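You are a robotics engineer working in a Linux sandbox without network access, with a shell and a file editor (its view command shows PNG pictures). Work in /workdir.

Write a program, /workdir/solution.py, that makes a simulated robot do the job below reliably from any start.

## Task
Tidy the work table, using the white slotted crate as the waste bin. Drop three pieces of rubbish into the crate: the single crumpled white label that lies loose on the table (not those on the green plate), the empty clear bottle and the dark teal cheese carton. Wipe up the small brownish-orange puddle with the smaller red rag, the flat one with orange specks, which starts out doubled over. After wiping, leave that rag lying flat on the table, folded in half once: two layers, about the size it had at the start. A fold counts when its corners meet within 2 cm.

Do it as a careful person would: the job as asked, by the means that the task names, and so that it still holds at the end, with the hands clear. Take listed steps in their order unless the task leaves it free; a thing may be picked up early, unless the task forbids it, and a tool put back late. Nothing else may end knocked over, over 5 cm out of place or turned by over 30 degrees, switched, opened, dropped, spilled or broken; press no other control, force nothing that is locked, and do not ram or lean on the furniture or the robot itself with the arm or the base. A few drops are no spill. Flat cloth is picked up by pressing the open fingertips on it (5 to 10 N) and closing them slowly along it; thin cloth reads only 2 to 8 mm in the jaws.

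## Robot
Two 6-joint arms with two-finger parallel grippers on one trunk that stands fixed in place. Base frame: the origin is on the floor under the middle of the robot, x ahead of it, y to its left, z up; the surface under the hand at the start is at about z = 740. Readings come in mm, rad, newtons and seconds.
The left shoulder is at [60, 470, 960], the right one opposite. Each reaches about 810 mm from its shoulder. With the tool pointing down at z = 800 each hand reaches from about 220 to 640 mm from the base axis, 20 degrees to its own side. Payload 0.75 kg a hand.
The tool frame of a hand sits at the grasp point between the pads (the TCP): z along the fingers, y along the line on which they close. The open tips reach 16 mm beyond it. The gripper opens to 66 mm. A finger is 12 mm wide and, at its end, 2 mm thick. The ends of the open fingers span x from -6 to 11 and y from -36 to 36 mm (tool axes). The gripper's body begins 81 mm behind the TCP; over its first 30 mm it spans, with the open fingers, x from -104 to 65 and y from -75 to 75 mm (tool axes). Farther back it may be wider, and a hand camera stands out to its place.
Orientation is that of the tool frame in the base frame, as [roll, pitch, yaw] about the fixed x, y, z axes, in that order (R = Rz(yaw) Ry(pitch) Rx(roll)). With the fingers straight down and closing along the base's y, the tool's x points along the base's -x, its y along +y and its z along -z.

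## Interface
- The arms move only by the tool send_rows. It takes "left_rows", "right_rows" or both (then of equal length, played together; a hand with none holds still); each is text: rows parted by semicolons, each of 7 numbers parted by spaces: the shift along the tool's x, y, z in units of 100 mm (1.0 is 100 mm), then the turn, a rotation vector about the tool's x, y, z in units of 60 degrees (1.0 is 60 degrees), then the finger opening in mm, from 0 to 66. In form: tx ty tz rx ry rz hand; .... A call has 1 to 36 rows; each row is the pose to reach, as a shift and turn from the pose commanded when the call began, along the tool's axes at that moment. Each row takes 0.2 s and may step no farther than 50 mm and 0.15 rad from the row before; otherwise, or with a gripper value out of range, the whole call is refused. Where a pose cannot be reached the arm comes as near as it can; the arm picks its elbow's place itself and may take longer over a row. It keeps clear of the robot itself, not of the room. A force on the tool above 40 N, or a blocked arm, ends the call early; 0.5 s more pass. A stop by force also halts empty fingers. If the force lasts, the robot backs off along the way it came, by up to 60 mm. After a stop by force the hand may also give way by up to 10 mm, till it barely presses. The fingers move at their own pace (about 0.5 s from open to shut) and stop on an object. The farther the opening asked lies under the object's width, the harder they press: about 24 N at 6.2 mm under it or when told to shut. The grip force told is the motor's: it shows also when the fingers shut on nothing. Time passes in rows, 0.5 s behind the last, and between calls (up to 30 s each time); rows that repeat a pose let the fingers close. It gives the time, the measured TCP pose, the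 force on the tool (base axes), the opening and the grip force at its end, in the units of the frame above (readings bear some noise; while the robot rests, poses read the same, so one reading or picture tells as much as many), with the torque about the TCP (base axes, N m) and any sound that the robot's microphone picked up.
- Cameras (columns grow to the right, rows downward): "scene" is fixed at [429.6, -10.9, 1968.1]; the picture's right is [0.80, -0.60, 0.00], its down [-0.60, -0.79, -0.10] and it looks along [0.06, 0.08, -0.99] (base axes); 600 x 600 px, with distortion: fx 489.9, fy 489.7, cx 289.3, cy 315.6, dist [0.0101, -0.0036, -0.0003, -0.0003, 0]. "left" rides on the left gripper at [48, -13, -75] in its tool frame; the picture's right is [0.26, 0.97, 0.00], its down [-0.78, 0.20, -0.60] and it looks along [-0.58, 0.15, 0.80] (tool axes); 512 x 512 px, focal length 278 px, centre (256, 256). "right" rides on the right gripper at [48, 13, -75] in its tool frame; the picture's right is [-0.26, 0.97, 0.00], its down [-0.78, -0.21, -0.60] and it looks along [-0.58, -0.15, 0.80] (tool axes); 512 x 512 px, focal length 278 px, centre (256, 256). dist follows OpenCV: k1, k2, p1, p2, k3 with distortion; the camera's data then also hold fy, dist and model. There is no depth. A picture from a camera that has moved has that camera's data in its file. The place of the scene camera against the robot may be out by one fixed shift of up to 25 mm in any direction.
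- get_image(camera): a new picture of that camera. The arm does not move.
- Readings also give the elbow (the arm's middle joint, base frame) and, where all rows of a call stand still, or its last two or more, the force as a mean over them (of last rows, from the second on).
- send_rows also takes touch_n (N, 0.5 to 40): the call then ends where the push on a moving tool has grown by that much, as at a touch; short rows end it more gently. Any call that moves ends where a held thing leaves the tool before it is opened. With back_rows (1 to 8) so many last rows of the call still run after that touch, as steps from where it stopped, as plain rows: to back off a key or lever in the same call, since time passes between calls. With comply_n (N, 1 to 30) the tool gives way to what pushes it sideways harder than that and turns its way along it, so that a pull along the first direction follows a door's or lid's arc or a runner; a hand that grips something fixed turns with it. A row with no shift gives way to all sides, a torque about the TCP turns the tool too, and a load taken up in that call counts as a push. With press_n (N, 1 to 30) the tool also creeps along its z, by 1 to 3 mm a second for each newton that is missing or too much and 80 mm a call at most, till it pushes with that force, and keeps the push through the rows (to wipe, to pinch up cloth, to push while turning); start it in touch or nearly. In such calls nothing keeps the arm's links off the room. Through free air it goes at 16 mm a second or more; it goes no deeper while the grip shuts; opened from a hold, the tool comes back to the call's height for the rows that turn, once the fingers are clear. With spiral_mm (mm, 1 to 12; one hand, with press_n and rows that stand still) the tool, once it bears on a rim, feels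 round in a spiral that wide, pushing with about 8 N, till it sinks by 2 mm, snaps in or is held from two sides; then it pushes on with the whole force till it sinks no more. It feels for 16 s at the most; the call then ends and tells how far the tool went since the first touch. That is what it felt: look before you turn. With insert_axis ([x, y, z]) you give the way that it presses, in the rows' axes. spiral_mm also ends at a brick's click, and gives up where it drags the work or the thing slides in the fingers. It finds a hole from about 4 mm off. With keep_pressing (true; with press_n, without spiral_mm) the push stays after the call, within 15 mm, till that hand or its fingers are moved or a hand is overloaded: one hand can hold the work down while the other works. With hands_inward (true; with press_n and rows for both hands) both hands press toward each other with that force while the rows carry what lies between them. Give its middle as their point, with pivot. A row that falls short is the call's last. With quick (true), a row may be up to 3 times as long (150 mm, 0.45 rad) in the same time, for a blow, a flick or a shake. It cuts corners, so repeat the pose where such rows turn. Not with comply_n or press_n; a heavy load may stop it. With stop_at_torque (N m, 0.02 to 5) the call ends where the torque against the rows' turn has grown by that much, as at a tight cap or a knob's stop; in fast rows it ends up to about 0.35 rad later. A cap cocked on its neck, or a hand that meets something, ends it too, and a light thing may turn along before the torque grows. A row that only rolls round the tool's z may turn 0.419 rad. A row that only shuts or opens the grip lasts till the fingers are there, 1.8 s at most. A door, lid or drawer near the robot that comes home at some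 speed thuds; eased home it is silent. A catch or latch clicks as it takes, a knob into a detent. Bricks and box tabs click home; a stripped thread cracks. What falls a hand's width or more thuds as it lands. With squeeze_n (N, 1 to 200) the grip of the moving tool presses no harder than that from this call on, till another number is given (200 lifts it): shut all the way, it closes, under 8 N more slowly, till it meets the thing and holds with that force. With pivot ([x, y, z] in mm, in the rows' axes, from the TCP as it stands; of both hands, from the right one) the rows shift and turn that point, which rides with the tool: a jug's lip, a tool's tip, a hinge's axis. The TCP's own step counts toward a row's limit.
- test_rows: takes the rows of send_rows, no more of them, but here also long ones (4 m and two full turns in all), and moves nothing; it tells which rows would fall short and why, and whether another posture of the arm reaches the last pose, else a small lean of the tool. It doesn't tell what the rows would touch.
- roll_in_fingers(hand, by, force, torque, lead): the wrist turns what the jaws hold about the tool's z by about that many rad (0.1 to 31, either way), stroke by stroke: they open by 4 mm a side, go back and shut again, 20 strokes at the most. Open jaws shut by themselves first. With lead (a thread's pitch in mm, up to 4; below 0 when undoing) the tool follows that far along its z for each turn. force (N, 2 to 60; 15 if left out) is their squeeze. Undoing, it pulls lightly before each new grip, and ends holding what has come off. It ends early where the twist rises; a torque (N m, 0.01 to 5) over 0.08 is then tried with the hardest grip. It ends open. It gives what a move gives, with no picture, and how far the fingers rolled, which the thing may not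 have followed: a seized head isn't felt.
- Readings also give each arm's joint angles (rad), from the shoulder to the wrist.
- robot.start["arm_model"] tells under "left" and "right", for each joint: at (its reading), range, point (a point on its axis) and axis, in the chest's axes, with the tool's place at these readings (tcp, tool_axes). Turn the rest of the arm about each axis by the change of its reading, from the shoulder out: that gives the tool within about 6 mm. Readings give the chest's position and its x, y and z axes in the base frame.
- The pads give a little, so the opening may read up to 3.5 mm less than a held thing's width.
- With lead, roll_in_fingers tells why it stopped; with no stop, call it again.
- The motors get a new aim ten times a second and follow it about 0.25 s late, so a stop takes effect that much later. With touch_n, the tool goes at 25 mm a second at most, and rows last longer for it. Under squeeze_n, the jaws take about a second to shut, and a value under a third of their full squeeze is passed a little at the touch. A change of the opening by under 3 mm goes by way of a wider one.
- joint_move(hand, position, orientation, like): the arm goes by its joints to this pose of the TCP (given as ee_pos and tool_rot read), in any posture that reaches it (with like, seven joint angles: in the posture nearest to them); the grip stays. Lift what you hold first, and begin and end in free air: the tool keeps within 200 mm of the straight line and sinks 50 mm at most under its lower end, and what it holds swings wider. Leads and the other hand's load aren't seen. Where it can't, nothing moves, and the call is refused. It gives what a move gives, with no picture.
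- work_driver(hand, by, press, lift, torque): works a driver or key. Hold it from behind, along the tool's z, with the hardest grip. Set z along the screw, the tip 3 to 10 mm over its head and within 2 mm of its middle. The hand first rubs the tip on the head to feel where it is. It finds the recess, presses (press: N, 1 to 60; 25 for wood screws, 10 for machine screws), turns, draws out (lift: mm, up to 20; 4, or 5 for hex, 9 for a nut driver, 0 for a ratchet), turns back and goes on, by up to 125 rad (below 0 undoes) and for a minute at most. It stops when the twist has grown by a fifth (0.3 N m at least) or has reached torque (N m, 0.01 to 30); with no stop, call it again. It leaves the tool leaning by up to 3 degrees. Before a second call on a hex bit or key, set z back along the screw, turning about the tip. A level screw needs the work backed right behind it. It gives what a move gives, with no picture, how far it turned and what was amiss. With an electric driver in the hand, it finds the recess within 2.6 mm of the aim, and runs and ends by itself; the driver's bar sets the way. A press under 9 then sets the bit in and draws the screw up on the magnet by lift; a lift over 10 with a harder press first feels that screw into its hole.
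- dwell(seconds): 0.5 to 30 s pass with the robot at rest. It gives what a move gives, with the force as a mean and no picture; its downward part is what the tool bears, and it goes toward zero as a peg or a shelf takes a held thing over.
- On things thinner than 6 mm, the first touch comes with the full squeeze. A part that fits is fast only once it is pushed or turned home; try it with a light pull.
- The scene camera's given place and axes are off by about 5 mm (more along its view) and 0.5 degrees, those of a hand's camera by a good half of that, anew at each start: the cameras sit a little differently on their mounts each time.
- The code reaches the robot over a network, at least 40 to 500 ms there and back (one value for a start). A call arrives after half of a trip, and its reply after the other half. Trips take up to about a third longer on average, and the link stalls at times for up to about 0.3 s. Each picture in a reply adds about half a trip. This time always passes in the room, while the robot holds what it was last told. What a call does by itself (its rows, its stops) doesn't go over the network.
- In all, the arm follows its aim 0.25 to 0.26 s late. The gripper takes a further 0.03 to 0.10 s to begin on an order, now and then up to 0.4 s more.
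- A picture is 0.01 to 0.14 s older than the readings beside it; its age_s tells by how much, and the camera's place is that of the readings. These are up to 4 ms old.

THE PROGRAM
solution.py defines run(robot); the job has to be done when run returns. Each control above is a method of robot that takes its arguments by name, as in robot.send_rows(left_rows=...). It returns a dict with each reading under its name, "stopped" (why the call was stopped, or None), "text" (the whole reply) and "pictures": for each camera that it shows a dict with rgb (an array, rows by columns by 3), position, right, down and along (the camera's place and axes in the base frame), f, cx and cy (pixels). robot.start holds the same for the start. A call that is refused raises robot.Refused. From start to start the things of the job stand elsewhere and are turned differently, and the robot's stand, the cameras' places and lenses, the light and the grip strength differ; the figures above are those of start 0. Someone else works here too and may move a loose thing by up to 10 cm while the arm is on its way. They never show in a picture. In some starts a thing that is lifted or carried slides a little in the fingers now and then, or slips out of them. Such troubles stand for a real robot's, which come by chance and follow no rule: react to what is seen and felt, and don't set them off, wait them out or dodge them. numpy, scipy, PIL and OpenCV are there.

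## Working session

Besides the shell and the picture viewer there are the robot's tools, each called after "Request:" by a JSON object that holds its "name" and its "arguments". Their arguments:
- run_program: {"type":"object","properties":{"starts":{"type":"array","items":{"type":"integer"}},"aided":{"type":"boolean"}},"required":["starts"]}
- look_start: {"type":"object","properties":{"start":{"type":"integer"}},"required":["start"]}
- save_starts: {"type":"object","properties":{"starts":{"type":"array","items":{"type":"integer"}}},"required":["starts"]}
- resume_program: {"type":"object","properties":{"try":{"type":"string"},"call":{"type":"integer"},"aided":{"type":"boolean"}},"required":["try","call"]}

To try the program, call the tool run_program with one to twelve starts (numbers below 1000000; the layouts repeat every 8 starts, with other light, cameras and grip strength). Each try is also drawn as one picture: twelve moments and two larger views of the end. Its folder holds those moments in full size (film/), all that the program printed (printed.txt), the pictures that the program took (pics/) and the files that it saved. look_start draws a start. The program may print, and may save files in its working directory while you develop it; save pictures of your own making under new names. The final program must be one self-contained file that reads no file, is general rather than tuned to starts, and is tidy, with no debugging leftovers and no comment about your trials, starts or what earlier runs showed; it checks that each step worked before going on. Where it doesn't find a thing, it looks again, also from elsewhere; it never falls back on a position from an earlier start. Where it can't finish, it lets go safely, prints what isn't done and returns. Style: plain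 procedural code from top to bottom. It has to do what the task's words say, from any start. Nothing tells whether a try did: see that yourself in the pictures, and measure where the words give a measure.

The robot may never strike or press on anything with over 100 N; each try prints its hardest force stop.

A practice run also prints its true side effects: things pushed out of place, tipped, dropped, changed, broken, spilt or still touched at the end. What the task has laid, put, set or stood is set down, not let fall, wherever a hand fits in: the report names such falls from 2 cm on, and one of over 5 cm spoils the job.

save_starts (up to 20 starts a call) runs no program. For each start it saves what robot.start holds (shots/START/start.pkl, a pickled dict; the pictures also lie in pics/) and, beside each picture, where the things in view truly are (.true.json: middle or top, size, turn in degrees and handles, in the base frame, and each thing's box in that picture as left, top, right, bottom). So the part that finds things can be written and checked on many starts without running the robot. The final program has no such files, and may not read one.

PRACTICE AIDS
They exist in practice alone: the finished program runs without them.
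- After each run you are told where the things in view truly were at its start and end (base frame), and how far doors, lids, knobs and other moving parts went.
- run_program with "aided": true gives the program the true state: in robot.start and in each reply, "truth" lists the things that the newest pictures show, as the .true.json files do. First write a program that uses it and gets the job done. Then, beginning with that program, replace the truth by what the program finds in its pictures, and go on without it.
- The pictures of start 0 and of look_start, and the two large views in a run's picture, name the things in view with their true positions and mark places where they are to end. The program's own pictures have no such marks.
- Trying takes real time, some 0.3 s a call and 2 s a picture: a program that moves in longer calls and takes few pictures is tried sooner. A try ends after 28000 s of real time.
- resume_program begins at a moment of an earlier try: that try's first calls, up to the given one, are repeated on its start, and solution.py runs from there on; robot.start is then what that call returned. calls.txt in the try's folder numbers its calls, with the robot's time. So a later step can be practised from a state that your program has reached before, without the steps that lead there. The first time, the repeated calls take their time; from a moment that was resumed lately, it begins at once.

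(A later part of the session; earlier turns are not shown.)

```bash
cd /workdir && cat p_motion.py p_job.py
```

```text
"""Tidy the work table: bin the rubbish, wipe up the puddle, leave the rag folded.

Lengths are in mm and angles in degrees, in the robot's base frame. A pose is a 4 x 4 matrix.
"""
import functools
import itertools

import cv2
import numpy as np
from scipy.ndimage import binary_fill_holes
from scipy.optimize import least_squares
from scipy.spatial.transform import Rotation

TABLE = 740.0
TIP = 16.0                      # the fingertips lie this far beyond the TCP
OPEN = 66.0
UPPER_ARM, FOREARM, HAND = 305.8, 300.0, 200.0
JOINT_LOW = np.radians([-170, -85, 12, -100, 14, -170])
JOINT_HIGH = np.radians([170, 80.5, 162, 100, 124, 170])
CRATE, CRATE_INSIDE = (461.0, 323.0), (415.0, 280.0)        # sides of its rim and of its floor
CRATE_FLOOR, CRATE_TOP = TABLE + 6, TABLE + 145
BOTTLE_TOP, BOTTLE_AXIS = TABLE + 157, TABLE + 24           # standing and lying
HANDLES = (0.43, 0.55, 0.31, 0.7, 0.84)     # how far along the fold the upper layer may be pinched
CARTON_FACES = ((122, 58, 35), (122, 35, 58), (58, 35, 122))    # sides of the top face, and its height
SAFE = 955.0                    # a hand at this height passes over all on the table
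STAND_EDGE = 188.0              # the robot's own stand overhangs the table this far
WORK_MIDDLE, WORK_HALF = np.array([430.0, 90.0]), (270, 440)
CRATE_AREA_MIDDLE, CRATE_AREA_HALF = np.array([650.0, 200.0]), (260, 420)
DOWN = np.array([0.0, 0.0, -1.0])

STATE = {}                      # the robot, its last reply, and what is known of each arm
KNOWN = {}                      # where the things are


class Trouble(Exception):
    """A step cannot be done."""


# ---------------------------------------------------------------- geometry

def heading(angle):
    return np.array([np.cos(np.radians(angle)), np.sin(np.radians(angle))])


def bearing(vector):
    return np.degrees(np.arctan2(vector[1], vector[0]))


def wrap(angle, period=360):
    return (angle + period / 2) % period - period / 2


def length(vector):
    return float(np.linalg.norm(vector))


def turning(vector):
    return Rotation.from_rotvec(vector, degrees=True).as_matrix()


def make_pose(point, axes):
    pose = np.eye(4)
    pose[:3, :3], pose[:3, 3] = axes, point
    return pose


def pose_at(xy, z, yaw, lean=(0, 0)):
    """Fingers down, hand camera looking along `yaw`; the fingers then lean along the vector `lean`."""
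    axes = turning([lean[1], -lean[0], 0]) @ turning([0, 0, yaw]) @ np.diag([-1.0, 1.0, -1.0])
    return make_pose([xy[0], xy[1], z], axes)


def shifted(pose, xy=(0, 0), z=0):
    return make_pose(pose[:3, 3] + [xy[0], xy[1], z], pose[:3, :3])


def joints(hand, pose):
    """Waist, upper arm, elbow and wrist angles for a pose, or None where the arm cannot take it."""
    axes = STATE[hand]['twist'].T @ pose[:3, :3]
    x, y, z = pose[:3, 3] - HAND * axes[:, 2] - STATE[hand]['shoulder']
    cosine = (x * x + y * y + z * z - UPPER_ARM ** 2 - FOREARM ** 2) / (2 * UPPER_ARM * FOREARM)
    if abs(cosine) > np.cos(JOINT_LOW[2]):
        return None
    bend = np.arccos(cosine)
    upper = np.arctan2(np.hypot(x, y), z) - np.arctan2(FOREARM * np.sin(bend), UPPER_ARM + FOREARM * cosine)
    waist = np.arctan2(y, x)
    wrist = Rotation.from_euler('ZY', [waist, upper + bend]).inv() * Rotation.from_matrix(axes)
    angles = np.r_[waist, upper, bend, wrist.as_euler('ZYZ')]
    return angles if np.all((angles > JOINT_LOW) & (angles < JOINT_HIGH)) else None


def pose_of_joints(hand, angles):
    waist, upper, bend = angles[:3]
    forearm = Rotation.from_euler('ZY', [waist, upper + bend])
    tool = forearm * Rotation.from_euler('ZYZ', angles[3:])
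    point = (Rotation.from_euler('ZY', [waist, upper]).apply([0, 0, UPPER_ARM])
             + forearm.apply([0, 0, FOREARM]) + tool.apply([0, 0, HAND]))
    return make_pose(STATE[hand]['shoulder'] + point, STATE[hand]['twist'] @ tool.as_matrix())


def outward(hand, xy):
    return bearing(np.asarray(xy) - STATE[hand]['shoulder'][:2])


def can_reach(hand, pose, spare):
    """Whether the arm can take the pose, and one a little farther out and lower too."""
    farther = shifted(pose, spare * heading(outward(hand, pose[:2, 3])), -spare)
    return joints(hand, pose) is not None and joints(hand, farther) is not None


def within_reach(hand, xy, z, yaw, spare=14):
    """The pose at this place with the least outward lean that leaves some reach to spare."""
    for lean in range(0, 56, 2):
        pose = pose_at(xy, z, yaw, lean * heading(outward(hand, xy)))
        if can_reach(hand, pose, spare):
            return pose
    return None


# ---------------------------------------------------------------- motion

def begin(robot):
    STATE.update(robot=robot, reply=robot.start, white={})
    KNOWN.clear()
    KNOWN.update({'binned': [], 'seen in crate': set(), 'not done': {}})
    for hand in ('left', 'right'):
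        shoulder = np.add(robot.start['chest position'], robot.start['arm_model'][hand]['point'][1])
        STATE[hand] = {'shoulder': shoulder, 'twist': np.eye(3), 'mount': np.zeros(3), 'lag': np.zeros(3),
                       'grip': width(hand), 'brightest': 0}
        STATE[hand]['aim'] = measured(hand)
        STATE[hand]['in_camera'] = np.linalg.inv(camera_pose(robot.start['pictures'][hand])) @ measured(hand)


def camera_pose(picture):
    return make_pose(picture['position'], np.transpose([picture['right'], picture['down'], picture['along']]))


def measured(hand):
    axes = Rotation.from_euler('xyz', STATE['reply'][hand + '_tool_rot']).as_matrix()
    return make_pose(STATE['reply'][hand + '_ee_pos'], STATE[hand]['twist'] @ axes)


def place(hand):
    return np.array(STATE['reply'][hand + '_ee_pos'])


def width(hand):
    return STATE['reply'][hand + '_grip_width']


def aim(hand):
    return STATE[hand]['aim']


def play(hand, poses, grip=None, hold=0, **options):
    """Send the hand through the poses while the fingers go to `grip`. True if nothing stopped it."""
    arm = STATE[hand]
    grips = np.linspace(arm['grip'], arm['grip'] if grip is None else grip, len(poses) + 1)[1:]
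    steps = list(zip(poses, grips)) + [(poses[-1], grips[-1])] * hold
    sunk = 0.0
    for first in range(0, len(steps), 24):
        batch = [(shifted(pose, z=sunk), opening) for pose, opening in steps[first:first + 24]]
        axes = arm['twist'].T @ arm['aim'][:3, :3]
        rows = [np.r_[axes.T @ (pose - arm['aim'])[:3, 3] / 100,
                      Rotation.from_matrix(arm['aim'][:3, :3].T @ pose[:3, :3]).as_rotvec(degrees=True) / 60,
                      np.clip(opening, 0, OPEN)] for pose, opening in batch]
        if 'press_n' in options:
            options['insert_axis'] = (axes.T @ DOWN).tolist()
        text = ';'.join(' '.join(f'{value:.5f}' for value in row) for row in rows)
        reply = STATE['reply'] = STATE['robot'].send_rows(**{hand + '_rows': text}, **options)
        arm['aim'], arm['grip'] = batch[-1]
        if reply['stopped'] or 'out of reach' in reply['text']:
            arm['aim'] = measured(hand)
            return False
        if 'press_n' in options:
            creep = place(hand)[2] - 16 - arm['aim'][2, 3]      # pressing leaves the aim under the hand
            arm['aim'], sunk = shifted(arm['aim'], z=creep), sunk + creep
    return True


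def slide(hand, goal, grip=None, step=30, rows=1, **options):
    """Move in a straight line, at most `step` mm a row."""
    start = aim(hand)
    shift = (goal - start)[:3, 3]
    turn = Rotation.from_matrix(goal[:3, :3] @ start[:3, :3].T).as_rotvec(degrees=True)
    count = int(np.ceil(max(rows, length(shift) / step, length(turn) / 7)))
    poses = [make_pose(start[:3, 3] + share * shift, turning(share * turn) @ start[:3, :3])
             for share in np.arange(1, count + 1) / count]
    return play(hand, poses, grip, **options)


def nudge(hand, xy=(0, 0), z=0, **options):
    return slide(hand, shifted(aim(hand), xy, z), **options)


def swing(hand, goal, grip=None, step=40):
    """Move through free air by the joints, no lower than the straight line."""
    first, last = joints(hand, aim(hand)), joints(hand, goal)
    if first is None or last is None:
        return slide(hand, goal, grip, step)
    for count in range(1, 200):
        poses = [aim(hand)]
        for share in np.arange(1, count + 1) / count:
            pose = pose_of_joints(hand, first + share * (last - first))
            poses.append(shifted(pose, z=max(0, aim(hand)[2, 3] * (1 - share) + goal[2, 3] * share - pose[2, 3])))
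        if all(length((b - a)[:3, 3]) < step and length((b - a)[:3, :3]) < 0.19 for a, b in zip(poses, poses[1:])):
            break
    return play(hand, poses[1:], grip)


def settle(hand, point, across=1.5, upright=4):
    """The soft joints trail their aim: move the aim until the readings show the point."""
    for _ in range(5):
        miss = point - place(hand)
        if abs(miss[2]) < upright:
            miss[2] = 0
            if length(miss) < across:
                return True
        if not nudge(hand, miss[:2], miss[2]):
            break
    return length(point - place(hand)) < 3 * upright


def press(hand, force):
    """Creep straight down until the fingertips bear with this force."""
    for turn in range(5):
        height = place(hand)[2]
        nudge(hand, rows=8, press_n=force)
        if turn and abs(place(hand)[2] - height) < 0.7:
            break


def rise(hand, height, **options):
    """Let off the sideways lag of the joints, then go straight up."""
    here = place(hand)
    slide(hand, make_pose([here[0], here[1], aim(hand)[2, 3]], aim(hand)[:3, :3]))
    return slide(hand, make_pose(here + [0, 0, height + 8], aim(hand)[:3, :3]), **options)


def tips_on(xy, z, yaw, lean=(0, 0)):
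    """The pose that puts the middle of the fingertips at this place."""
    pose = pose_at(xy, z, yaw, lean)
    return make_pose(pose[:3, 3] - TIP * pose[:3, 2], pose[:3, :3])


def come_down(hand, pose, clearance, within=1.5):
    """Arrive this far above the pose. Coming in along the same slope each time, the joints trail alike."""
    arm, out = STATE[hand], outward(hand, pose[:2, 3])
    run_in = -14 * heading(out) + 10 * heading(out + 90)
    for _ in range(4):
        goal = shifted(pose, arm['lag'][:2], clearance + arm['lag'][2])
        slide(hand, shifted(goal, run_in, 42))
        if not slide(hand, goal, step=15):
            return False
        miss = pose[:3, 3] + [0, 0, clearance] - place(hand)
        arm['lag'] = np.clip(arm['lag'] + miss, -16, 16)
        if length(miss[:2]) < within and abs(miss[2]) < 7:
            break
    return True


# ---------------------------------------------------------------- searching

def travel(hand, goal, grip=None):
    """Go to a pose through free air."""
    if goal is None:
        raise Trouble('the place is out of reach')
    if not any(swing(hand, goal, grip) for _ in range(3)):
        raise Trouble(f'the {hand} arm is held up')


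def rest_pose(hand):
    side = 1 if hand == 'left' else -1
    return pose_at([310, 540 * side], 1020, 15 * side)


def park(hand):
    travel(hand, rest_pose(hand))


def watch(hand, xy, z, height, angle=None):
    """Look at a place from above, with a line of heading `angle` across the picture."""
    yaw = outward(hand, xy) if angle is None else across_picture(hand, xy, angle)
    pose = watch_pose(hand, xy, z, height, yaw)
    if pose is None:
        pose = watch_pose(hand, xy, z, height, outward(hand, xy))
    travel(hand, pose, OPEN)
    return look(hand)


def wide_views(hand):
    """The scene camera's view with the arm out of the way, then the hand's views from across the table."""
    park(hand)
    yield look('scene')
    side = 1 if hand == 'left' else -1
    for x, y in ((300, 240), (300, -20), (420, -20), (420, 240), (540, 240), (520, 20), (220, 150), (380, 480)):
        yield watch(hand, np.array([x, y * side]), TABLE, 385, 90)


def off_crate(things):
    crate = KNOWN.get('crate')
    return [thing for thing in things if not crate or beyond(thing['middle'], crate['middle'], crate['angle'], CRATE) > 0]


def seek(hand, finder, hint=None):
    """Find a thing on the table and look at it from straight above; None if it is nowhere."""
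    tried = []
    for view in itertools.chain([None] if hint else [], wide_views(hand)):
        for guess in [hint] if view is None else off_crate(finder(view, WORK_MIDDLE, WORK_HALF)):
            if any(length(guess['middle'] - spot) < 20 for spot in tried):
                continue
            for within in (12, 20, 30):
                height = max(TABLE + 295 - guess['z'], 215)
                angle = guess['angle'] if guess['long'] > 65 else None
                if watch_pose(hand, guess['middle'], guess['z'], height, outward(hand, guess['middle'])) is None:
                    break
                close = watch(hand, guess['middle'], guess['z'], height, angle)
                found = off_crate(finder(close, guess['middle'], 130 + guess['long'] / 2))
                if not found:
                    break
                if length(found[0]['middle'] - guess['middle']) < within:
                    return dict(found[0], view=close)
                guess = found[0]
            if view is not None:
                tried.append(guess['middle'])
    return None


def calibrate(hand, thing, finder, shade, border, slope=0):
    """Learn the camera's mount and the hand's tilt from two views of a flat thing."""
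    for offset, camera_z in ((55, TABLE + 295), (45, TABLE + 330)):
        spots = [thing['middle'] + side * heading(thing['angle']) for side in (-offset, offset)]
        views = [watch(hand, spot, thing['z'], camera_z - thing['z'], thing['angle']) for spot in spots]
        find_fingertips(views[-1])
        if level(hand, views, thing, finder, shade, border, slope):
            return


def watch_crate(middle):
    """Look at the crate's floor, most of all at the near half. None if it is out of reach."""
    out = outward('left', middle)
    spot = middle - 70 * heading(out)
    return None if watch_pose('left', spot, CRATE_FLOOR, 360, out) is None else watch('left', spot, CRATE_FLOOR, 360)


def locate_crate():
    """Find the crate's rim, then make sure of its middle from close by."""
    for view in wide_views('left'):
        crate = find_crate(view, CRATE_AREA_MIDDLE, CRATE_AREA_HALF)
        close = crate and watch_crate(crate['middle'])
        hub = find_hub(close, crate['middle']) if close else None
        if hub is not None:
            KNOWN['crate'] = dict(crate, middle=hub, view=close, in_scene=crate if view['camera'] == 'scene' else None)
            return
    raise Trouble('the crate was not found')


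def crate_has_gained():
    """Whether something new darkens the crate's floor since it was last looked at."""
    crate = KNOWN['crate']
    before, crate['view'] = crate['view'], watch_crate(crate['middle']) or crate['view']
    grid = plot(crate['middle'], np.divide(CRATE_INSIDE, 2) - 8, 1.0, crate['angle'])
    shades = np.log([from_above(view, grid, CRATE_FLOOR).mean(axis=-1) + 0.05 for view in (before, crate['view'])])
< truncated lines 364-366 >
...sc(4)) - 0.08) > 150


def crate_has_moved():
    """Whether the scene camera shows the crate elsewhere than before; if so, follow it."""
    crate = KNOWN['crate']
    old = crate['in_scene']
    new = old and find_crate(look('scene'), old['middle'], 130)
    if not new or new['score'] < 0.6 * old['score']:
        return False
    shift = new['middle'] - old['middle']
    if length(shift) < 14 and abs(wrap(new['angle'] - old['angle'], 180)) < 5:
        return False
    crate.update(middle=crate['middle'] + shift, angle=new['angle'], in_scene=new)
    KNOWN['binned'] = [(spot + shift, top) for spot, top in KNOWN['binned']]
    return True


# ---------------------------------------------------------------- room for the hand

def fence(middle, angle, sides, heights, margin):
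    """Points round a rectangle at these heights: rows of x, y, z and the distance to keep."""
    corners = [middle + (a * sides[0] * heading(angle) + b * sides[1] * heading(angle + 90)) / 2
               for a, b in ((1, 1), (-1, 1), (-1, -1), (1, -1), (1, 1))]
    ring = np.concatenate([np.linspace(a, b, int(length(b - a) / 10) + 2) for a, b in zip(corners, corners[1:])])
    return np.concatenate([np.c_[ring, np.tile([z, margin], (len(ring), 1))] for z in heights])


def column(xy, top, margin):
    return np.array([[*xy, z, margin] for z in np.arange(top, TABLE, -15)])


def crate_walls(margin):
    crate = KNOWN['crate']
    rings = [(CRATE, CRATE_TOP)] + [(np.add(CRATE_INSIDE, 16 - depth / 9), CRATE_TOP - depth) for depth in range(0, 130, 15)]
    return np.concatenate([fence(crate['middle'], crate['angle'], sides, [z], margin) for sides, z in rings])


def obstacles(but):
    """What the hand has to keep clear of while it takes one thing."""
    parts = [np.array([[STAND_EDGE, y, z, 15] for y in range(-600, 600, 20) for z in (770, 800, 833)])]
    if 'crate' in KNOWN:
        parts.append(crate_walls(20))
    carton, bottle = (KNOWN.get(name) if name != but else None for name in ('carton', 'bottle'))
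    if carton:
        parts.append(fence(carton['middle'], carton['angle'], carton['sides'], np.arange(carton['z'], TABLE, -20), 7))
    if bottle and bottle['lying']:
        parts.append(fence(*lying_body(bottle), [TABLE + 20, TABLE + 45], 7))
    elif bottle:
        parts.append(np.r_[column(bottle['middle'], BOTTLE_TOP - 17, 35), column(bottle['middle'], BOTTLE_TOP - 55, 43)])
    return parts


def lying_body(bottle):
    return bottle['middle'] + 70 * heading(bottle['angle']), bottle['angle'], (158, 50)


def clearance(pose, opening, points, load=None):
    """The room that the gripper, and what it holds, has beyond the distance to keep from the points."""
    half = opening / 2
    boxes = [((-8, -half - 5, -10), (11, half + 5, TIP)), ((-22, -half - 24, -45), (18, half + 24, -10)),
             ((-40, -half - 42, -75), (27, half + 42, -45)), ((-104, -75, -111), (65, 75, -75)),
             ((-22, -24, -230), (20, 24, -111))]
    if load is not None:
        boxes.append((load.min(axis=0), load.max(axis=0)))
    low, high = np.array(boxes).transpose(1, 0, 2)[:, :, None]
    local = (points[:, :3] - pose[:3, 3]) @ pose[:3, :3]
    return (np.maximum(low - local, local - high).max(axis=2) - points[:, 3]).min()


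def best_grip(hand, name, point, depth, choices):
    """Of the choices (yaw, opening, cost), the most upright grip that is in reach and has room."""
    others = [points[np.linalg.norm(points[:, :2] - point[:2], axis=1) < 260] for points in obstacles(name)]
    options = [(cost + abs(lean) + 4 * abs(roll), yaw, opening, lean, roll) for yaw, opening, cost in choices
               for lean in range(-36, 37, 4) for roll in (0, -6, 6, -12, 12)]
    best = (np.inf, None, None)
    for cost, yaw, opening, lean, roll in sorted(options):
        if cost >= best[0]:
            break
        pose = pose_at(point, point[2], yaw, lean * heading(yaw) + roll * heading(yaw + 90))
        pose[:3, 3] -= depth * pose[:3, 2]
        short = [0] + [max(0, -clearance(pose, opening, points)) for points in others if len(points)]
        cost += 4 * sum(short)
        if max(short) < 12 and cost < best[0] and all(can_reach(hand, shifted(pose, z=up), 10) for up in (0, 100)):
            best = (cost, pose, opening)
    if best[1] is None:
        raise Trouble(f'there is no room to take the {name}')
    return best[1:]


def raised(hand, pose, angle):
    """The pose with the whole arm swung up about the shoulder."""
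    shoulder = STATE[hand]['shoulder']
    turn = turning(np.r_[angle * heading(outward(hand, pose[:2, 3]) - 90), 0])
    return make_pose(shoulder + turn @ (pose[:3, 3] - shoulder), turn @ pose[:3, :3])


def lowest(pose, load):
    return pose[2, 3] + (load @ pose[2, :3]).min()


def below(pose, load):
    return (pose[:3, 3] + pose[:3, :3] @ load.mean(axis=0))[:2]


def pose_in_crate(hand, load, drops):
    """A pose that holds the load low over the crate's floor, clear of the walls and of what lies there.

    Each of the drops is a height over the floor, the least room for it, and its cost.
    """
    crate = KNOWN['crate']
    points = np.concatenate([crate_walls(0)] + [column(spot, top - 30, 30) for spot, top in KNOWN['binned']])
    best = (-np.inf, None)
    for spot in plot(crate['middle'], np.divide(CRATE, 2) - 75, 16, crate['angle']).reshape(-1, 2):
        yaw = outward(hand, spot)
        leaning = [(lean, pose_at(spot, 0, yaw, lean * heading(yaw))) for lean in range(0, 55, 3)]
        for (height, needed, cost), (spare, stretch) in itertools.product(drops, ((16, 0), (3, 10))):
            poses = ((lean, shifted(pose, z=CRATE_FLOOR + height - lowest(pose, load))) for lean, pose in leaning)
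            lean, pose = next((option for option in poses if can_reach(hand, option[1], spare)), (0, None))
            if pose is None:
                continue
            near = points[np.linalg.norm(points[:, :2] - (pose[:2, 3] - 90 * pose[:2, 2]), axis=1) < 230]
            footprint = np.float32(pose[:3, 3] + load @ pose[:3, :3].T)[:, :2]
            room = -beyond(footprint, crate['middle'], crate['angle'], CRATE_INSIDE).max() - 12
            if len(near):
                room = min(room, *(clearance(raised(hand, pose, up), 50, near, load) for up in (0, 3, 6, 10)))
            hull = cv2.convexHull(footprint.copy())
            apart = sum(min(-cv2.pointPolygonTest(hull, other.tolist(), True), 55) for other, _ in KNOWN['binned'])
            score = min(room, 30) + 2 * min(room, 8) + 0.9 * apart - 0.35 * lean - cost - stretch
            if room > needed and score > best[0]:
                best = (score, pose)
    if best[1] is None:
        raise Trouble('the crate is out of reach')
    return best[1]


# ---------------------------------------------------------------- taking and binning

def holds(hand):
    return 0.15 < width(hand) < OPEN - 3


def go_above(hand, pose, height, grip=None):
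    """Go to a place over the pose, passing above all that stands on the table."""
    over = shifted(pose, z=max(height, SAFE - pose[2, 3]))
    travel(hand, over if can_reach(hand, over, 0) else raised(hand, shifted(pose, z=40), 13), grip)


def go_clear(hand, load=None):
    """Lift the hand, and its load, above all that stands on the table."""
    rise(hand, 25, step=12)
    pose = aim(hand)
    tips = np.array([[0, 0, TIP]]) if load is None else load
    while lowest(pose, tips) < SAFE - TIP:
        higher = shifted(pose, z=20)
        pose = higher if can_reach(hand, higher, 4) else raised(hand, pose, 2)
    return slide(hand, pose, step=25)


def shut(hand, **options):
    """Close the fingertips slowly along what they press on."""
    for _ in range(4):
        if nudge(hand, grip=0, rows=8, hold=3, **options):
            return
        STATE[hand]['grip'] = width(hand)


def box_points(pose, middle, angle, sides, top):
    """The corners of a thing that stands on the table, in the axes of the hand that grips it."""
    corners = fence(middle, angle, sides, [TABLE, top], 0)[:, :3]
    return (corners - pose[:3, 3]) @ pose[:3, :3]


def take_label(hand, label):
    """Press the open fingertips down on either side of the label and pinch it up."""
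    choices = []
    for yaw in label['angle'] + np.arange(0, 360, 15):
        span = np.ptp(label['outline'] @ heading(yaw + 90))
        choices.append((yaw, np.clip(span + 14, 44, OPEN), 0.6 * max(0, span - 42)))
    pose, opening = best_grip(hand, 'label', np.r_[label['middle'], TABLE], TIP, choices)
    go_above(hand, pose, 120, OPEN)
    come_down(hand, pose, 55, 5)
    shift = label_shift(label, look(hand))
    if shift is None:
        return None
    nudge(hand, grip=opening, z=30)
    if not come_down(hand, shifted(pose, shift), 24, 2.5):
        return None
    press(hand, 6)
    if place(hand)[2] > pose[2, 3] + 14:
        return None
    shut(hand)
    return np.array([[x, y, z] for x in (-12, 12) for y in (-10, 10) for z in (0, TIP)])


def take_bottle(hand, bottle):
    """Grip the bottle by its cap, or by its body where it lies with the cap close to the crate."""
    out, crate = outward(hand, bottle['middle']), KNOWN['crate']
    if bottle['lying']:
        spots = [bottle['middle'] + along * heading(bottle['angle']) for along in (2, 60, 110)]
        spot = max(spots, key=lambda spot: min(beyond(spot, crate['middle'], crate['angle'], CRATE), 80))
        point, hover = np.r_[spot, BOTTLE_AXIS], 72
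        choices = [(yaw, OPEN, abs(wrap(yaw - out)) / 20) for yaw in (bottle['angle'], bottle['angle'] + 180)]
    else:
        point, hover = np.r_[bottle['middle'], BOTTLE_TOP - 12], 62
        choices = [(out + turn, OPEN, abs(turn) / 10) for turn in range(-90, 91, 30)]
    pose, _ = best_grip(hand, 'bottle', point, 0, choices)
    go_above(hand, pose, 110, OPEN)
    come_down(hand, pose, hover, 5)
    caps = (lying_caps if bottle['lying'] else upright_caps)(look(hand), bottle['middle'], 90)
    shifts = [cap['middle'] - bottle['middle'] for cap in caps if length(cap['middle'] - bottle['middle']) < 25]
    if not shifts:
        return None
    shift = np.median(shifts, axis=0)
    pose = shifted(pose, shift)
    if not (come_down(hand, pose, hover - 30, 3) and lower(hand, pose)):
        return None
    nudge(hand, grip=0, rows=5, hold=3)
    gripped = shifted(measured(hand), -shift)
    if bottle['lying']:     # it may swing down in the fingers
        return np.r_[box_points(gripped, *lying_body(bottle), TABLE + 48), [[0, 0, 150]]]
    return box_points(gripped, bottle['middle'], out, (50, 50), BOTTLE_TOP)


def take_carton(hand, carton):
    """Grip the carton across its width."""
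    out, depth = outward(hand, carton['middle']), min(carton['z'] - TABLE - 9, 36)
    choices = [(yaw, OPEN, abs(wrap(yaw - out)) / 20) for yaw in (carton['angle'], carton['angle'] + 180)]
    pose, _ = best_grip(hand, 'carton', np.r_[carton['middle'], carton['z'] - depth], TIP, choices)
    go_above(hand, pose, 140, OPEN)
    come_down(hand, pose, depth + 32, 4)
    shift = drift(carton['view'], look(hand), carton['middle'], carton['z'], print_shade)
    if shift is None:
        return None
    pose = shifted(pose, shift)
    if not (come_down(hand, pose, depth + 16, 1.5) and lower(hand, pose)):
        return None
    nudge(hand, grip=0, rows=4, hold=3)
    return box_points(measured(hand), carton['middle'] + shift, carton['angle'], carton['sides'], carton['z'])


def lower(hand, pose):
    """Go straight down to the pose's height. False if the fingers land on something."""
    for _ in range(3):
        miss = pose[2, 3] - place(hand)[2]
        if miss > -4:
            return True
        if not nudge(hand, z=miss, step=10) or aim(hand)[2, 3] < place(hand)[2] - 26:
            break
    return place(hand)[2] < pose[2, 3] + 7


def put_in_crate(hand, name, load):
    """Carry the load over the crate, lower it and let go. False if it is lost on the way.

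    Crushed paper springs away when it falls, and may be too thin to feel: it is always laid on the floor.
    """
    paper = name == 'label'
    drops = (((0, -14, 0), (20, -5, 30), (160, 5, 90)) if paper else
             ((25, 20, 0), (60, 18, 4), (100, 14, 11), (165, 8, 22)))
    for tries_left in (2, 1, 0):
        if not (paper or holds(hand)):
            return False
        pose = pose_in_crate(hand, load, drops)
        path = [shifted(pose, z=16 if paper else 0)]
        while lowest(path[0], load) < SAFE - TIP:
            path.insert(0, raised(hand, path[0], 1.5))
        travel(hand, path[0])
        if tries_left and (crate_has_moved() or not (paper or holds(hand))):
            continue
        if play(hand, path) or not tries_left or place(hand)[2] < path[-1][2, 3] + 40:
            break
        slide(hand, path[0], step=20)
    arrived = holds(hand)
    if paper:
        press(hand, 3)
    STATE[hand]['grip'] = min(width(hand), 56)
    nudge(hand, grip=30 if paper else OPEN, rows=8, hold=1)
    nudge(hand, grip=48 if paper else OPEN, rows=3)
    KNOWN['binned'].append((below(pose, load), BOTTLE_TOP + 6 if name == 'bottle' else TABLE + 45))
    for _ in range(2):
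        slide(hand, path[max(0, len(path) - 2)], step=10)
        if play(hand, path[::-1]):
            break
    return arrived


def bin_rubbish(name, finder, take):
    """Take one piece of rubbish to the crate; if it is missed or lost, look for it again."""
    hand = 'left'
    if 'crate' not in KNOWN:
        locate_crate()
    for _ in range(6):
        thing = KNOWN[name] = seek(hand, finder, KNOWN.get(name))
        if thing is None and name in KNOWN['seen in crate']:
            return
        if thing is None:
            raise Trouble(f'the {name} is neither on the table nor to be seen in the crate')
        load = take(hand, thing)
        if load is None:
            go_clear(hand)
            continue
        go_clear(hand, load)
        if not holds(hand) and (name != 'label' or finder(look(hand), thing['middle'], 110)):
            continue
        arrived = put_in_crate(hand, name, load)
        gained = crate_has_gained()
        if name == 'label' and not gained:      # it may cling to a finger
            nudge(hand, grip=0, rows=4)
            put_in_crate(hand, name, load)
            gained = crate_has_gained()
        if gained:
            KNOWN['seen in crate'].add(name)
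            if arrived:
                KNOWN[name] = None
                return
    raise Trouble(f'the {name} could not be carried to the crate')


def survey():
    """Set up the left hand's camera, and find the crate and the things round the label."""
    park('right')
    carton = seek('left', find_carton)
    if carton:
        calibrate('left', carton, find_carton, print_shade, -6)
    locate_crate()
    find_fingertips(KNOWN['crate']['view'])
    KNOWN['carton'] = seek('left', find_carton, carton)
    KNOWN['bottle'] = seek('left', find_bottle)
```

```bash
cd /workdir && cat p_vision.py p_things.py
```

```text
# ---------------------------------------------------------------- cameras

def look(camera):
    """Take a picture. Its colours are scaled so that the table's white is 1."""
    picture = STATE['robot'].get_image(camera=camera)['pictures'][camera]
    colours = np.float32(picture['rgb'])
    view = {'camera': camera, 'position': np.array(picture['position']),
            'axes': np.array([picture['right'], picture['down'], picture['along']]),
            'lens': np.array([[picture['f'], 0, picture['cx'] - 0.5],
                              [0, picture.get('fy', picture['f']), picture['cy'] - 0.5], [0, 0, 1]]),
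            'dist': np.array(picture.get('dist', np.zeros(5)), float), 'colours': colours}
    if camera != 'scene':
        tool = camera_pose(picture) @ STATE[camera]['in_camera']
        view.update(tcp=tool[:3, 3], tool=tool[:3, :3])
    if camera not in STATE['white']:
        samples = from_above(view, plot([430, 0], 230, 5)) if camera == 'scene' else colours[::4, ::4]
        samples = samples[np.isfinite(samples[..., 0])]
        darkest = samples.min(axis=1)
        STATE['white'][camera] = np.median(samples[darkest >= np.percentile(darkest, 70)], axis=0)
    view['colours'] = colours / STATE['white'][camera]
    if camera != 'scene':
        if width(camera) > OPEN - 1:
            STATE[camera]['brightest'] = np.maximum(STATE[camera]['brightest'], view['colours'].max(axis=2))
        hide_fingers(view, width(camera))
    return view


def hide_fingers(view, opening):
    tool = STATE[view['camera']]['twist'] @ view['tool']
    sections = ((TIP, (-7, 10), (-1, 4)), (-48, (-30, 20), (-1, 44)), (-76, (-60, -5), (-1, 50)))
    for side in (1, -1):
        corners = [[x, side * (opening / 2 + y), z] for z, xs, ys in sections for x in xs for y in ys]
        hull = cv2.convexHull(np.int32(pixels(view, view['tcp'] + corners @ tool.T)))
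        cv2.fillConvexPoly(view['colours'], hull, (np.nan,) * 3)


def stance(view):
    """Place and axes of the camera, put right by what has been learnt of its arm."""
    if view['camera'] == 'scene':
        return view['position'], view['axes']
    arm = STATE[view['camera']]
    lever = view['position'] - view['tcp'] + view['tool'] @ arm['mount']
    return view['tcp'] + arm['twist'] @ lever, view['axes'] @ arm['twist'].T


def pixels(view, points):
    position, axes = stance(view)
    x, y, depth = np.moveaxis((points - position) @ axes.T, -1, 0)
    depth = np.where(depth > 10, depth, np.nan)
    x, y = x / depth, y / depth
    square = x * x + y * y
    scale = 1 + square * (view['dist'][0] + square * view['dist'][1])
    return np.stack([x * scale, y * scale], axis=-1) * np.diag(view['lens'])[:2] + view['lens'][:2, 2]


def plot(middle, half, step, angle=0):
    """A grid of places round `middle`. Its columns run along the heading `angle`."""
    half = np.broadcast_to(half, 2)
    along, across = np.meshgrid(np.arange(-half[0], half[0], step), np.arange(-half[1], half[1], step))
    return middle + along[..., None] * heading(angle) + across[..., None] * heading(angle + 90)


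def search_grid(middle, half):
    """The spacing and the grid for a search: coarse for the whole table, fine for a part of it."""
    step = 1.5 if np.max(half) > 300 else 0.75
    return step, plot(middle, half, step)


def from_above(view, grid, z=TABLE):
    """The colours that the view has at the grid's places at height z; NaN outside the picture."""
    points = np.dstack([grid, np.broadcast_to(z, grid.shape[:2])])
    where = np.nan_to_num(pixels(view, points), nan=-9).clip(-9, 9999).astype(np.float32)
    return cv2.remap(view['colours'], where, None, cv2.INTER_LINEAR, borderValue=(np.nan,) * 3)


def blur(image, sigma):
    """Smooth the part of the image that was seen."""
    seen = np.isfinite(image)
    total, weight = (cv2.GaussianBlur(np.float32(part), (0, 0), sigma) for part in (np.nan_to_num(image), seen))
    return np.where(seen, total / (weight + 1e-6), np.nan).astype(np.float32)


def disc(radius):
    return cv2.getStructuringElement(cv2.MORPH_ELLIPSE, (2 * int(radius) + 1,) * 2)


def grown(mask, radius):
    """The mask grown by so many cells, or shrunk if the radius is negative."""
    return (cv2.dilate if radius > 0 else cv2.erode)(np.uint8(mask), disc(abs(radius))) > 0


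def patches(mask, grid):
    """The mask's connected parts with their holes filled, largest first."""
    cell = length(grid[0, 1] - grid[0, 0]) ** 2
    found = []
    for contour in cv2.findContours(np.uint8(mask), cv2.RETR_EXTERNAL, cv2.CHAIN_APPROX_NONE)[0]:
        if len(contour) > 8:
            inside = cv2.drawContours(np.zeros(mask.shape, np.uint8), [contour], 0, 1, -1) > 0
            outline = np.float32(grid[contour[:, 0, 1], contour[:, 0, 0]])
            middle, sides, angle = cv2.minAreaRect(outline)
            found.append({'mask': inside, 'outline': outline, 'area': inside.sum() * cell,
                          'middle': np.array(middle), 'centre': grid[inside].mean(axis=0),
                          'long': max(sides), 'short': min(sides),
                          'angle': angle if sides[0] > sides[1] else angle + 90})
    return sorted(found, key=lambda patch: -patch['area'])


def surround(patch, step, inner, outer):
    """The mask of the band between these two distances from a patch."""
    distance = step * cv2.distanceTransform(np.uint8(~patch['mask']), cv2.DIST_L2, 3)
    return (distance > inner) & (distance < outer)


def watch_pose(hand, xy, z, height, yaw):
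    """The pose that shows a place, clear of the fingers, from a camera that high above it."""
    out = heading(outward(hand, xy))
    for lean in range(0, 56, 2):
        axes = pose_at(xy, z, yaw, lean * out)[:3, :3]
        sight = axes @ [-0.135, 0, 1]
        pose = make_pose(np.r_[xy, z] + sight * height / sight[2] - axes @ [48, 0, -75], axes)
        if can_reach(hand, pose, 10):
            return pose
    return None


def across_picture(hand, xy, angle):
    """The outward yaw that lays a line of this heading across the hand camera's picture."""
    out = outward(hand, xy)
    return out + wrap(angle + (105 if hand == 'right' else 75) - out, 180)


def find_fingertips(view):
    """Learn how the camera sits on its mount from the open fingertips, which are dark in all its pictures."""
    arm = STATE[view['camera']]
    finger = grown(grown(blur(arm['brightest'], 0.8) < 0.55, -1), 1)
    rows, columns = np.nonzero(finger)
    dark = np.c_[columns, rows]
    tips = view['tcp'] + np.array([[6, -OPEN / 2, TIP], [6, OPEN / 2, TIP]]) @ (arm['twist'] @ view['tool']).T
    seen = []
    for expected, inward in zip(pixels(view, tips), (1, -1)):
        near = dark[np.linalg.norm(dark - expected, axis=1) < 36]
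        if not 150 < len(near) < 2600:
            return
        seen.append(near[np.argmax(near @ [0.7 * inward, -1])])

    def miss(mount):
        arm['mount'] = mount
        return np.r_[(pixels(view, tips) - seen).ravel(), 0.3 * mount]

    before = arm['mount']
    fit = least_squares(miss, np.zeros(3))
    arm['mount'] = fit.x if np.abs(fit.fun[:4]).max() < 4 and length(fit.x) < 13 else before


def level(hand, views, thing, finder, shade, border, slope):
    """Learn the hand's true tilt from two views of a flat thing: a tilt strains one against the other.

    The piece that is compared reaches `border` beyond the thing, whose top sinks by `slope` across it.
    """
    arm = STATE[hand]
    before, match = arm['twist'], 0
    offsets = plot(np.zeros(2), np.array([thing['long'], thing['short']]) / 2 + border + 16, 0.5, thing['angle'])
    z = thing['z'] + slope * offsets @ heading(thing['angle'] + 90)
    for _ in range(3):
        found = [finder(view, thing['middle'], thing['long'] / 2 + 80) for view in views]
        if not all(found):
            break
        first, second = (np.nan_to_num(shade(from_above(view, seen[0]['middle'] + offsets, z)))
                         for view, seen in zip(views, found))
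        first = first[32:-32, 32:-32]
        shift = cv2.minMaxLoc(cv2.matchTemplate(second, first, cv2.TM_CCOEFF_NORMED))[3]
        warp = np.float32([[1, 0, shift[0]], [0, 1, shift[1]]])
        try:
            match, warp = cv2.findTransformECC(first, second, warp, cv2.MOTION_AFFINE, (3, 80, 1e-6), None, 5)
        except cv2.error:
            match = 0
            break
        one, other = (stance(view)[0] for view in views)
        strain = complex(warp[0, 0] - warp[1, 1], warp[0, 1] + warp[1, 0]) * complex(*heading(2 * thing['angle']))
        tilt = np.degrees(1) * strain * ((one[2] + other[2]) / 2 - thing['z']) / complex(*(other - one)[:2])
        arm['twist'] = turning([tilt.imag, -tilt.real, 0]) @ arm['twist']
    if match < 0.85 or arm['twist'][2, 2] < np.cos(np.radians(9)):
        arm['twist'] = before
        return False
    arm['aim'] = make_pose(arm['aim'][:3, 3], arm['twist'] @ before.T @ arm['aim'][:3, :3])
    return True


# ---------------------------------------------------------------- rag and puddle

def redness(colours):
    return (colours[..., 0] - colours[..., 1:].max(axis=-1)) / (colours[..., 0] + 0.1)


def tan(colours):
    return (colours[..., 0] - colours[..., 2]) / (colours[..., 0] + 0.1)


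def find_rag(view, middle, half):
    """Flat red rags, smallest first: the outline, and the end and heading of the straight, folded edge."""
    _, grid = search_grid(middle, half)
    colours = from_above(view, grid, TABLE + 3)
    found = []
    for patch in patches(grown(grown(redness(colours) > 0.4, -2), 2), grid):
        if 7000 < patch['area'] < 24000 and 150 < patch['long'] < 260 and patch['short'] < 125:
            outline = patch['outline']
            sides = []
            for angle in (patch['angle'], patch['angle'] + 180):
                depth = outline @ heading(angle - 90)
                sides.append((outline[depth < depth.min() + 6], angle))
            edge, angle = max(sides, key=lambda side: len(side[0]))
            line = cv2.fitLine(edge, cv2.DIST_HUBER, 0, 0.01, 0.01).ravel()
            angle += wrap(bearing(line) - angle, 180)
            along, across = heading(angle), heading(angle - 90)
            origin = line[2:] + along * ((outline - line[2:]) @ along).min()
            found.append(dict(patch, angle=angle, along=along, across=across, origin=origin, z=TABLE + 3))
    return sorted(found, key=lambda rag: rag['area'])


def bare(colours):
    """Where the colours are those of the bare table, in light or in shade."""
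    return (np.ptp(colours, axis=-1) < 0.1) & (colours.min(axis=-1) > 0.55)


def find_puddle(view, middle, half):
    """Small brownish patches that have bare table round them, nearest first."""
    step, grid = search_grid(middle, half)
    colours = blur(from_above(view, grid), 1)
    wet = (tan(colours) > 0.09) & (redness(colours) > -0.02) & (redness(colours) < 0.25) & (colours[..., 1] > 0.35)
    found = []
    for patch in patches(grown(grown(grown(wet, 3 / step), -5 / step), 2 / step), grid):
        if 500 < patch['area'] < 4000 and patch['long'] < 90:
            if bare(colours)[surround(patch, step, 6, 14)].mean() > 0.6:
                found.append(dict(patch, z=TABLE))
    return sorted(found, key=lambda patch: length(patch['middle'] - middle))


def flap_edge(view, grid):
    """The free edge of the rag's upper layer, a thin dark line along the grid: rows of x, y."""
    colours = from_above(view, grid, TABLE + 3)
    cloth = grown(redness(colours) > 0.2, -5)
    speck = grown(redness(blur(colours, 1)) < np.median(redness(colours)[cloth]) - 0.05, 2)
    weight = np.float32(cloth & ~speck)
    light = weight * np.log(np.nan_to_num(colours[..., 0]) + 0.02)
    wide, thin = (cv2.GaussianBlur(light, (0, 0), 3, sigmaY=sigma)
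                  / (cv2.GaussianBlur(weight, (0, 0), 3, sigmaY=sigma) + 1e-3) for sigma in (6, 1.2))
    score = np.clip((wide - thin) * weight, -0.01, 0.03)
    steps = np.zeros(score.shape, int)
    total = score[:, 0]
    for column in range(1, score.shape[1]):
        options = np.stack([np.r_[-9, total[:-1]] - 0.003, total, np.r_[total[1:], -9] - 0.003])
        steps[:, column], total = options.argmax(axis=0) - 1, options.max(axis=0) + score[:, column]
    row, edge = int(total.argmax()), []
    for column in range(score.shape[1] - 1, -1, -1):
        if cloth[row, column]:
            edge.append(grid[row, column])
        row += steps[row, column]
    return np.array(edge[::-1])


def drift(old, new, spot, z, shade):
    """How far what lies round a spot is in the new view from where the old one has it; None if unlike."""
    around, near = (blur(shade(from_above(view, plot(spot, half, 0.5), z)), 1.5)
                    for view, half in ((old, 95), (new, 60)))
    seen = grown(np.isfinite(near), -3)
    if seen.sum() < 5000:
        return None
    cost = cv2.matchTemplate(np.nan_to_num(around), np.nan_to_num(near), cv2.TM_SQDIFF, mask=np.float32(seen))
    least, _, where, _ = cv2.minMaxLoc(cost / seen.sum())
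    return 35 - 0.5 * np.array(where) if least < 0.3 * near[seen].var() else None


# ---------------------------------------------------------------- crate and rubbish

def beyond(points, middle, angle, sides):
    """How far the points lie outside a rectangle; negative inside."""
    offset = np.asarray(points)[..., :2] - middle
    return np.maximum(abs(offset @ heading(angle)) - sides[0] / 2, abs(offset @ heading(angle + 90)) - sides[1] / 2)


def find_crate(view, middle, half):
    """The crate, by its rim: a thin rectangle that is a little bluer than all round it."""
    grid = plot(middle, np.add(half, 280), 3.0)
    colours = blur(from_above(view, grid, CRATE_TOP), 1)
    blue = (colours[..., 2] - colours[..., :2].mean(axis=-1)) / (colours.mean(axis=-1) + 0.1)
    blue = np.where(colours.min(axis=-1) > 0.3, blue, -0.05).clip(-0.05, 0.1)
    ridge = cv2.morphologyEx(np.float32(blue), cv2.MORPH_TOPHAT, disc(5)).clip(0, 0.025) / 0.025
    best = {'score': 0}
    for angle in np.arange(0, 180, 1.5):
        outside = beyond(plot(np.zeros(2), 300, 3.0), 0, angle, CRATE)
        rim, border = (outside > -14) & (outside < 0), (outside > 2) & (outside < 16)
        score = cv2.filter2D(ridge, -1, np.float32(rim / rim.sum() - border / border.sum()),
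                             borderType=cv2.BORDER_CONSTANT)
        if score.max() > best['score']:
            best = {'score': score.max(), 'middle': grid.reshape(-1, 2)[score.argmax()], 'angle': angle}
    return best if best['score'] > 0.16 else None


def find_hub(view, middle):
    """The yellowish boss in the middle of the crate's floor."""
    grid = plot(middle, 90, 1.0)
    colours = blur(from_above(view, grid, CRATE_FLOOR), 1.5)
    if not np.isfinite(colours).any():
        return None
    for patch in patches(tan(colours) > np.nanmedian(tan(colours)) + 0.06, grid):
        if 13 < patch['short'] and patch['long'] < 32 and bare(colours)[surround(patch, 1.0, 6, 20)].mean() > 0.6:
            return patch['middle']
    return None


def print_shade(colours):
    return tan(colours).clip(-0.2, 0.6)


def find_carton(view, middle, half):
    """Teal and orange boxes of the carton's size, on whichever face they lie; the best fit first."""
    step, grid = search_grid(middle, half)
    found = []
    for long, short, height in CARTON_FACES:
        colours = from_above(view, grid, TABLE + height)
        red, green, blue = np.moveaxis(colours, -1, 0)
        teal = (np.minimum(green, blue) - red > 0.1 * green + 0.015) & (abs(blue - green) < 0.3 * green) & (green < 0.6)
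        orange = (tan(colours) > 0.35) & (green > 0.42 * red) & (red > green) & (red > 0.45)
        table, flat = bare(colours), height < 40
        boxes = patches(grown(grown(binary_fill_holes(grown(teal | orange, 4 / step)), -9 / step), 5 / step), grid)
        if flat and view['camera'] == 'scene':      # from afar the glossy teal turns grey, but the stripe shows
            boxes += patches(grown(grown(orange, -2), 2), grid)
        for patch in (patch for patch in boxes if 0.55 < patch['long'] / long < 1.25 and patch['short'] < 85):
            misfit = abs(patch['long'] / long - 1) + abs(patch['short'] / short - 1)
            alone = table[surround(patch, step, 8, 40)].mean()
            if (flat and (misfit < 0.75 and teal[patch['mask']].mean() > 0.15 or view['camera'] == 'scene' and alone > 0.3)
                    or misfit < 0.25 and alone > 0.55):
                found.append(dict(patch, z=TABLE + height, sides=(long, short), misfit=misfit + 0.1 * (not flat)))
    return sorted(found, key=lambda patch: patch['misfit'])


def black_patches(view, middle, half, z, radius):
    """Black things at height z that stand alone and are wider than twice the radius, in any light."""
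    step, grid = search_grid(middle, half)
    colours = from_above(view, grid, z)
    for limit in (0.3, 0.42, 0.52):
        black = (colours.max(axis=-1) < limit) & (np.ptp(colours, axis=-1) < 0.09)
        for patch in patches(grown(grown(black, -radius / step), radius / step), grid):
            if patch['long'] < 75 and np.isfinite(colours[surround(patch, step, 0, 2)]).all():
                if black[surround(patch, step, 8, 30)].mean() < 0.1:
                    yield patch


def upright_caps(view, middle, half):
    """The caps of standing bottles. A slanting view adds a cap's side, on the near side of its top."""
    for patch in black_patches(view, middle, half, BOTTLE_TOP, 7):
        sight = np.r_[patch['middle'], BOTTLE_TOP] - stance(view)[0]
        away, beside = heading(bearing(sight)), heading(bearing(sight) + 90)
        along, across = patch['outline'] @ away, patch['outline'] @ beside
        size = np.ptp(across)
        if 26 < size < 42 and -7 < np.ptp(along) - size < 7 + 22 * length(sight[:2]) / abs(sight[2]):
            top = (along.max() - size / 2) * away + (across.min() + size / 2) * beside
            yield dict(patch, middle=top, z=BOTTLE_TOP, lying=False)


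def lying_caps(view, middle, half):
    """The caps of bottles that lie on the table, with the heading from the cap to the body."""
    for patch in black_patches(view, middle, half, BOTTLE_AXIS, 5):
        if 26 < patch['long'] < 42 and 13 < patch['short'] < 32:
            grid = plot(patch['middle'], 160, 1.5)
            shade = from_above(view, grid, BOTTLE_AXIS).mean(axis=-1)
            detail = np.nan_to_num(abs(blur(shade, 0.7) - blur(shade, 3))).clip(0, 0.03)
            angles = patch['angle'] + np.r_[60:121:3, 240:301:3]
            body = [detail[beyond(grid, patch['middle'] + 80 * heading(angle), angle, (120, 50)) < 0].mean()
                    for angle in angles]
            if max(body) > 0.008:
                yield dict(patch, angle=angles[np.argmax(body)], z=BOTTLE_AXIS, lying=True)


def find_bottle(view, middle, half):
    """Bottles that have no coloured drink in them, by their black caps."""
    found = []
    for cap in (*upright_caps(view, middle, half), *lying_caps(view, middle, half)):
        if cap['lying']:
            body = from_above(view, plot(cap['middle'] + 80 * heading(cap['angle']), (60, 20), 4, cap['angle']), cap['z'])
        else:
            body = np.concatenate([from_above(view, plot(cap['middle'], 20, 3), TABLE + z) for z in (15, 50, 85, 110)])
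        body = body[(body.max(axis=-1) > 0.45) | (np.ptp(body, axis=-1) > 0.12)]
        if len(body) > 30 and np.mean(np.ptp(body, axis=-1) > 0.17) < 0.3:
            found.append(cap)
    return found


def find_label(view, middle, half):
    """Scraps of printed paper that lie alone on the smooth table, whose white is a little pinker."""
    grid = plot(middle, half, 1.0)
    colours = blur(from_above(view, grid, TABLE + 3), 0.6)
    bright = colours.mean(axis=-1) + 0.05
    pale = grown((np.ptp(colours, axis=-1) < 0.13) & (blur(bright, 1) > 0.33), -3)
    if view['camera'] == 'scene' or not pale.any():
        return []
    shade = np.where(pale, np.log(bright), np.nan)
    detail = blur(abs(blur(shade, 0.7) - blur(shade, 2.5)), 2)
    green = (colours[..., 1] - (colours[..., 0] + colours[..., 2]) / 2) / bright
    plate = grid[grown(green > 0.25, -3) & (colours[..., 1] > 0.35)]
    green = np.where(pale, blur(green, 1.5), np.median(green[pale]))
    green -= cv2.medianBlur(np.uint8(np.clip(128 + 2000 * green, 0, 255)), 91) / 2000 - 0.064
    found = []
    masks = pale & (green > 0.008) | (detail > 0.022), pale & (detail > 0.02)       # shadows are greenish too
    for patch in (patch for mask in masks for patch in patches(grown(grown(grown(mask, 2), -5), 3), grid)):
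        inside = patch['mask']
        if not (150 < patch['area'] < 2400 and patch['long'] < 60 and patch['short'] > 14 and pale[inside].mean() > 0.9):
            continue
        ring = detail[surround(patch, 1.0, 7, 22) & np.isfinite(bright)]
        busy, quiet = np.nanmean(detail[inside]), np.sum(ring < 0.009) / (len(ring) + 400)
        alone = quiet > 0.45 and np.isfinite(bright[surround(patch, 1.0, 0, 4)]).all()
        on_plate = np.sum(np.linalg.norm(plate - patch['middle'], axis=1) < 125) > 100
        by_bottle = KNOWN.get('bottle') and length(patch['middle'] - KNOWN['bottle']['middle']) < 50
        if busy > 0.008 and green[inside].mean() > 0.004 and alone and not (on_plate or by_bottle):
            found.append(dict(patch, z=TABLE + 3, score=min(busy, 0.02) * quiet * np.sqrt(patch['area'])))
    return sorted(found, key=lambda patch: -patch['score'])


def label_shift(label, view):
    """How far the label's print is in a closer view from where it was seen; None if the place is bare."""
    old, new = (np.log(from_above(source, plot(label['middle'], 56, 0.5), label['z']).mean(axis=-1) + 0.05)
                for source in (label['view'], view))
    old, new = (np.nan_to_num(blur(shade, 2.5) - blur(shade, 7)).clip(-0.06, 0.06) for shade in (old, new))
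    _, score, _, where = cv2.minMaxLoc(cv2.matchTemplate(new, old[64:-64, 64:-64], cv2.TM_CCOEFF_NORMED))
    if score > 0.6:
        return 0.5 * np.array(where) - 32
    return np.zeros(2) if new[90:-90, 90:-90].std() > 0.5 * old[90:-90, 90:-90].std() else None
```

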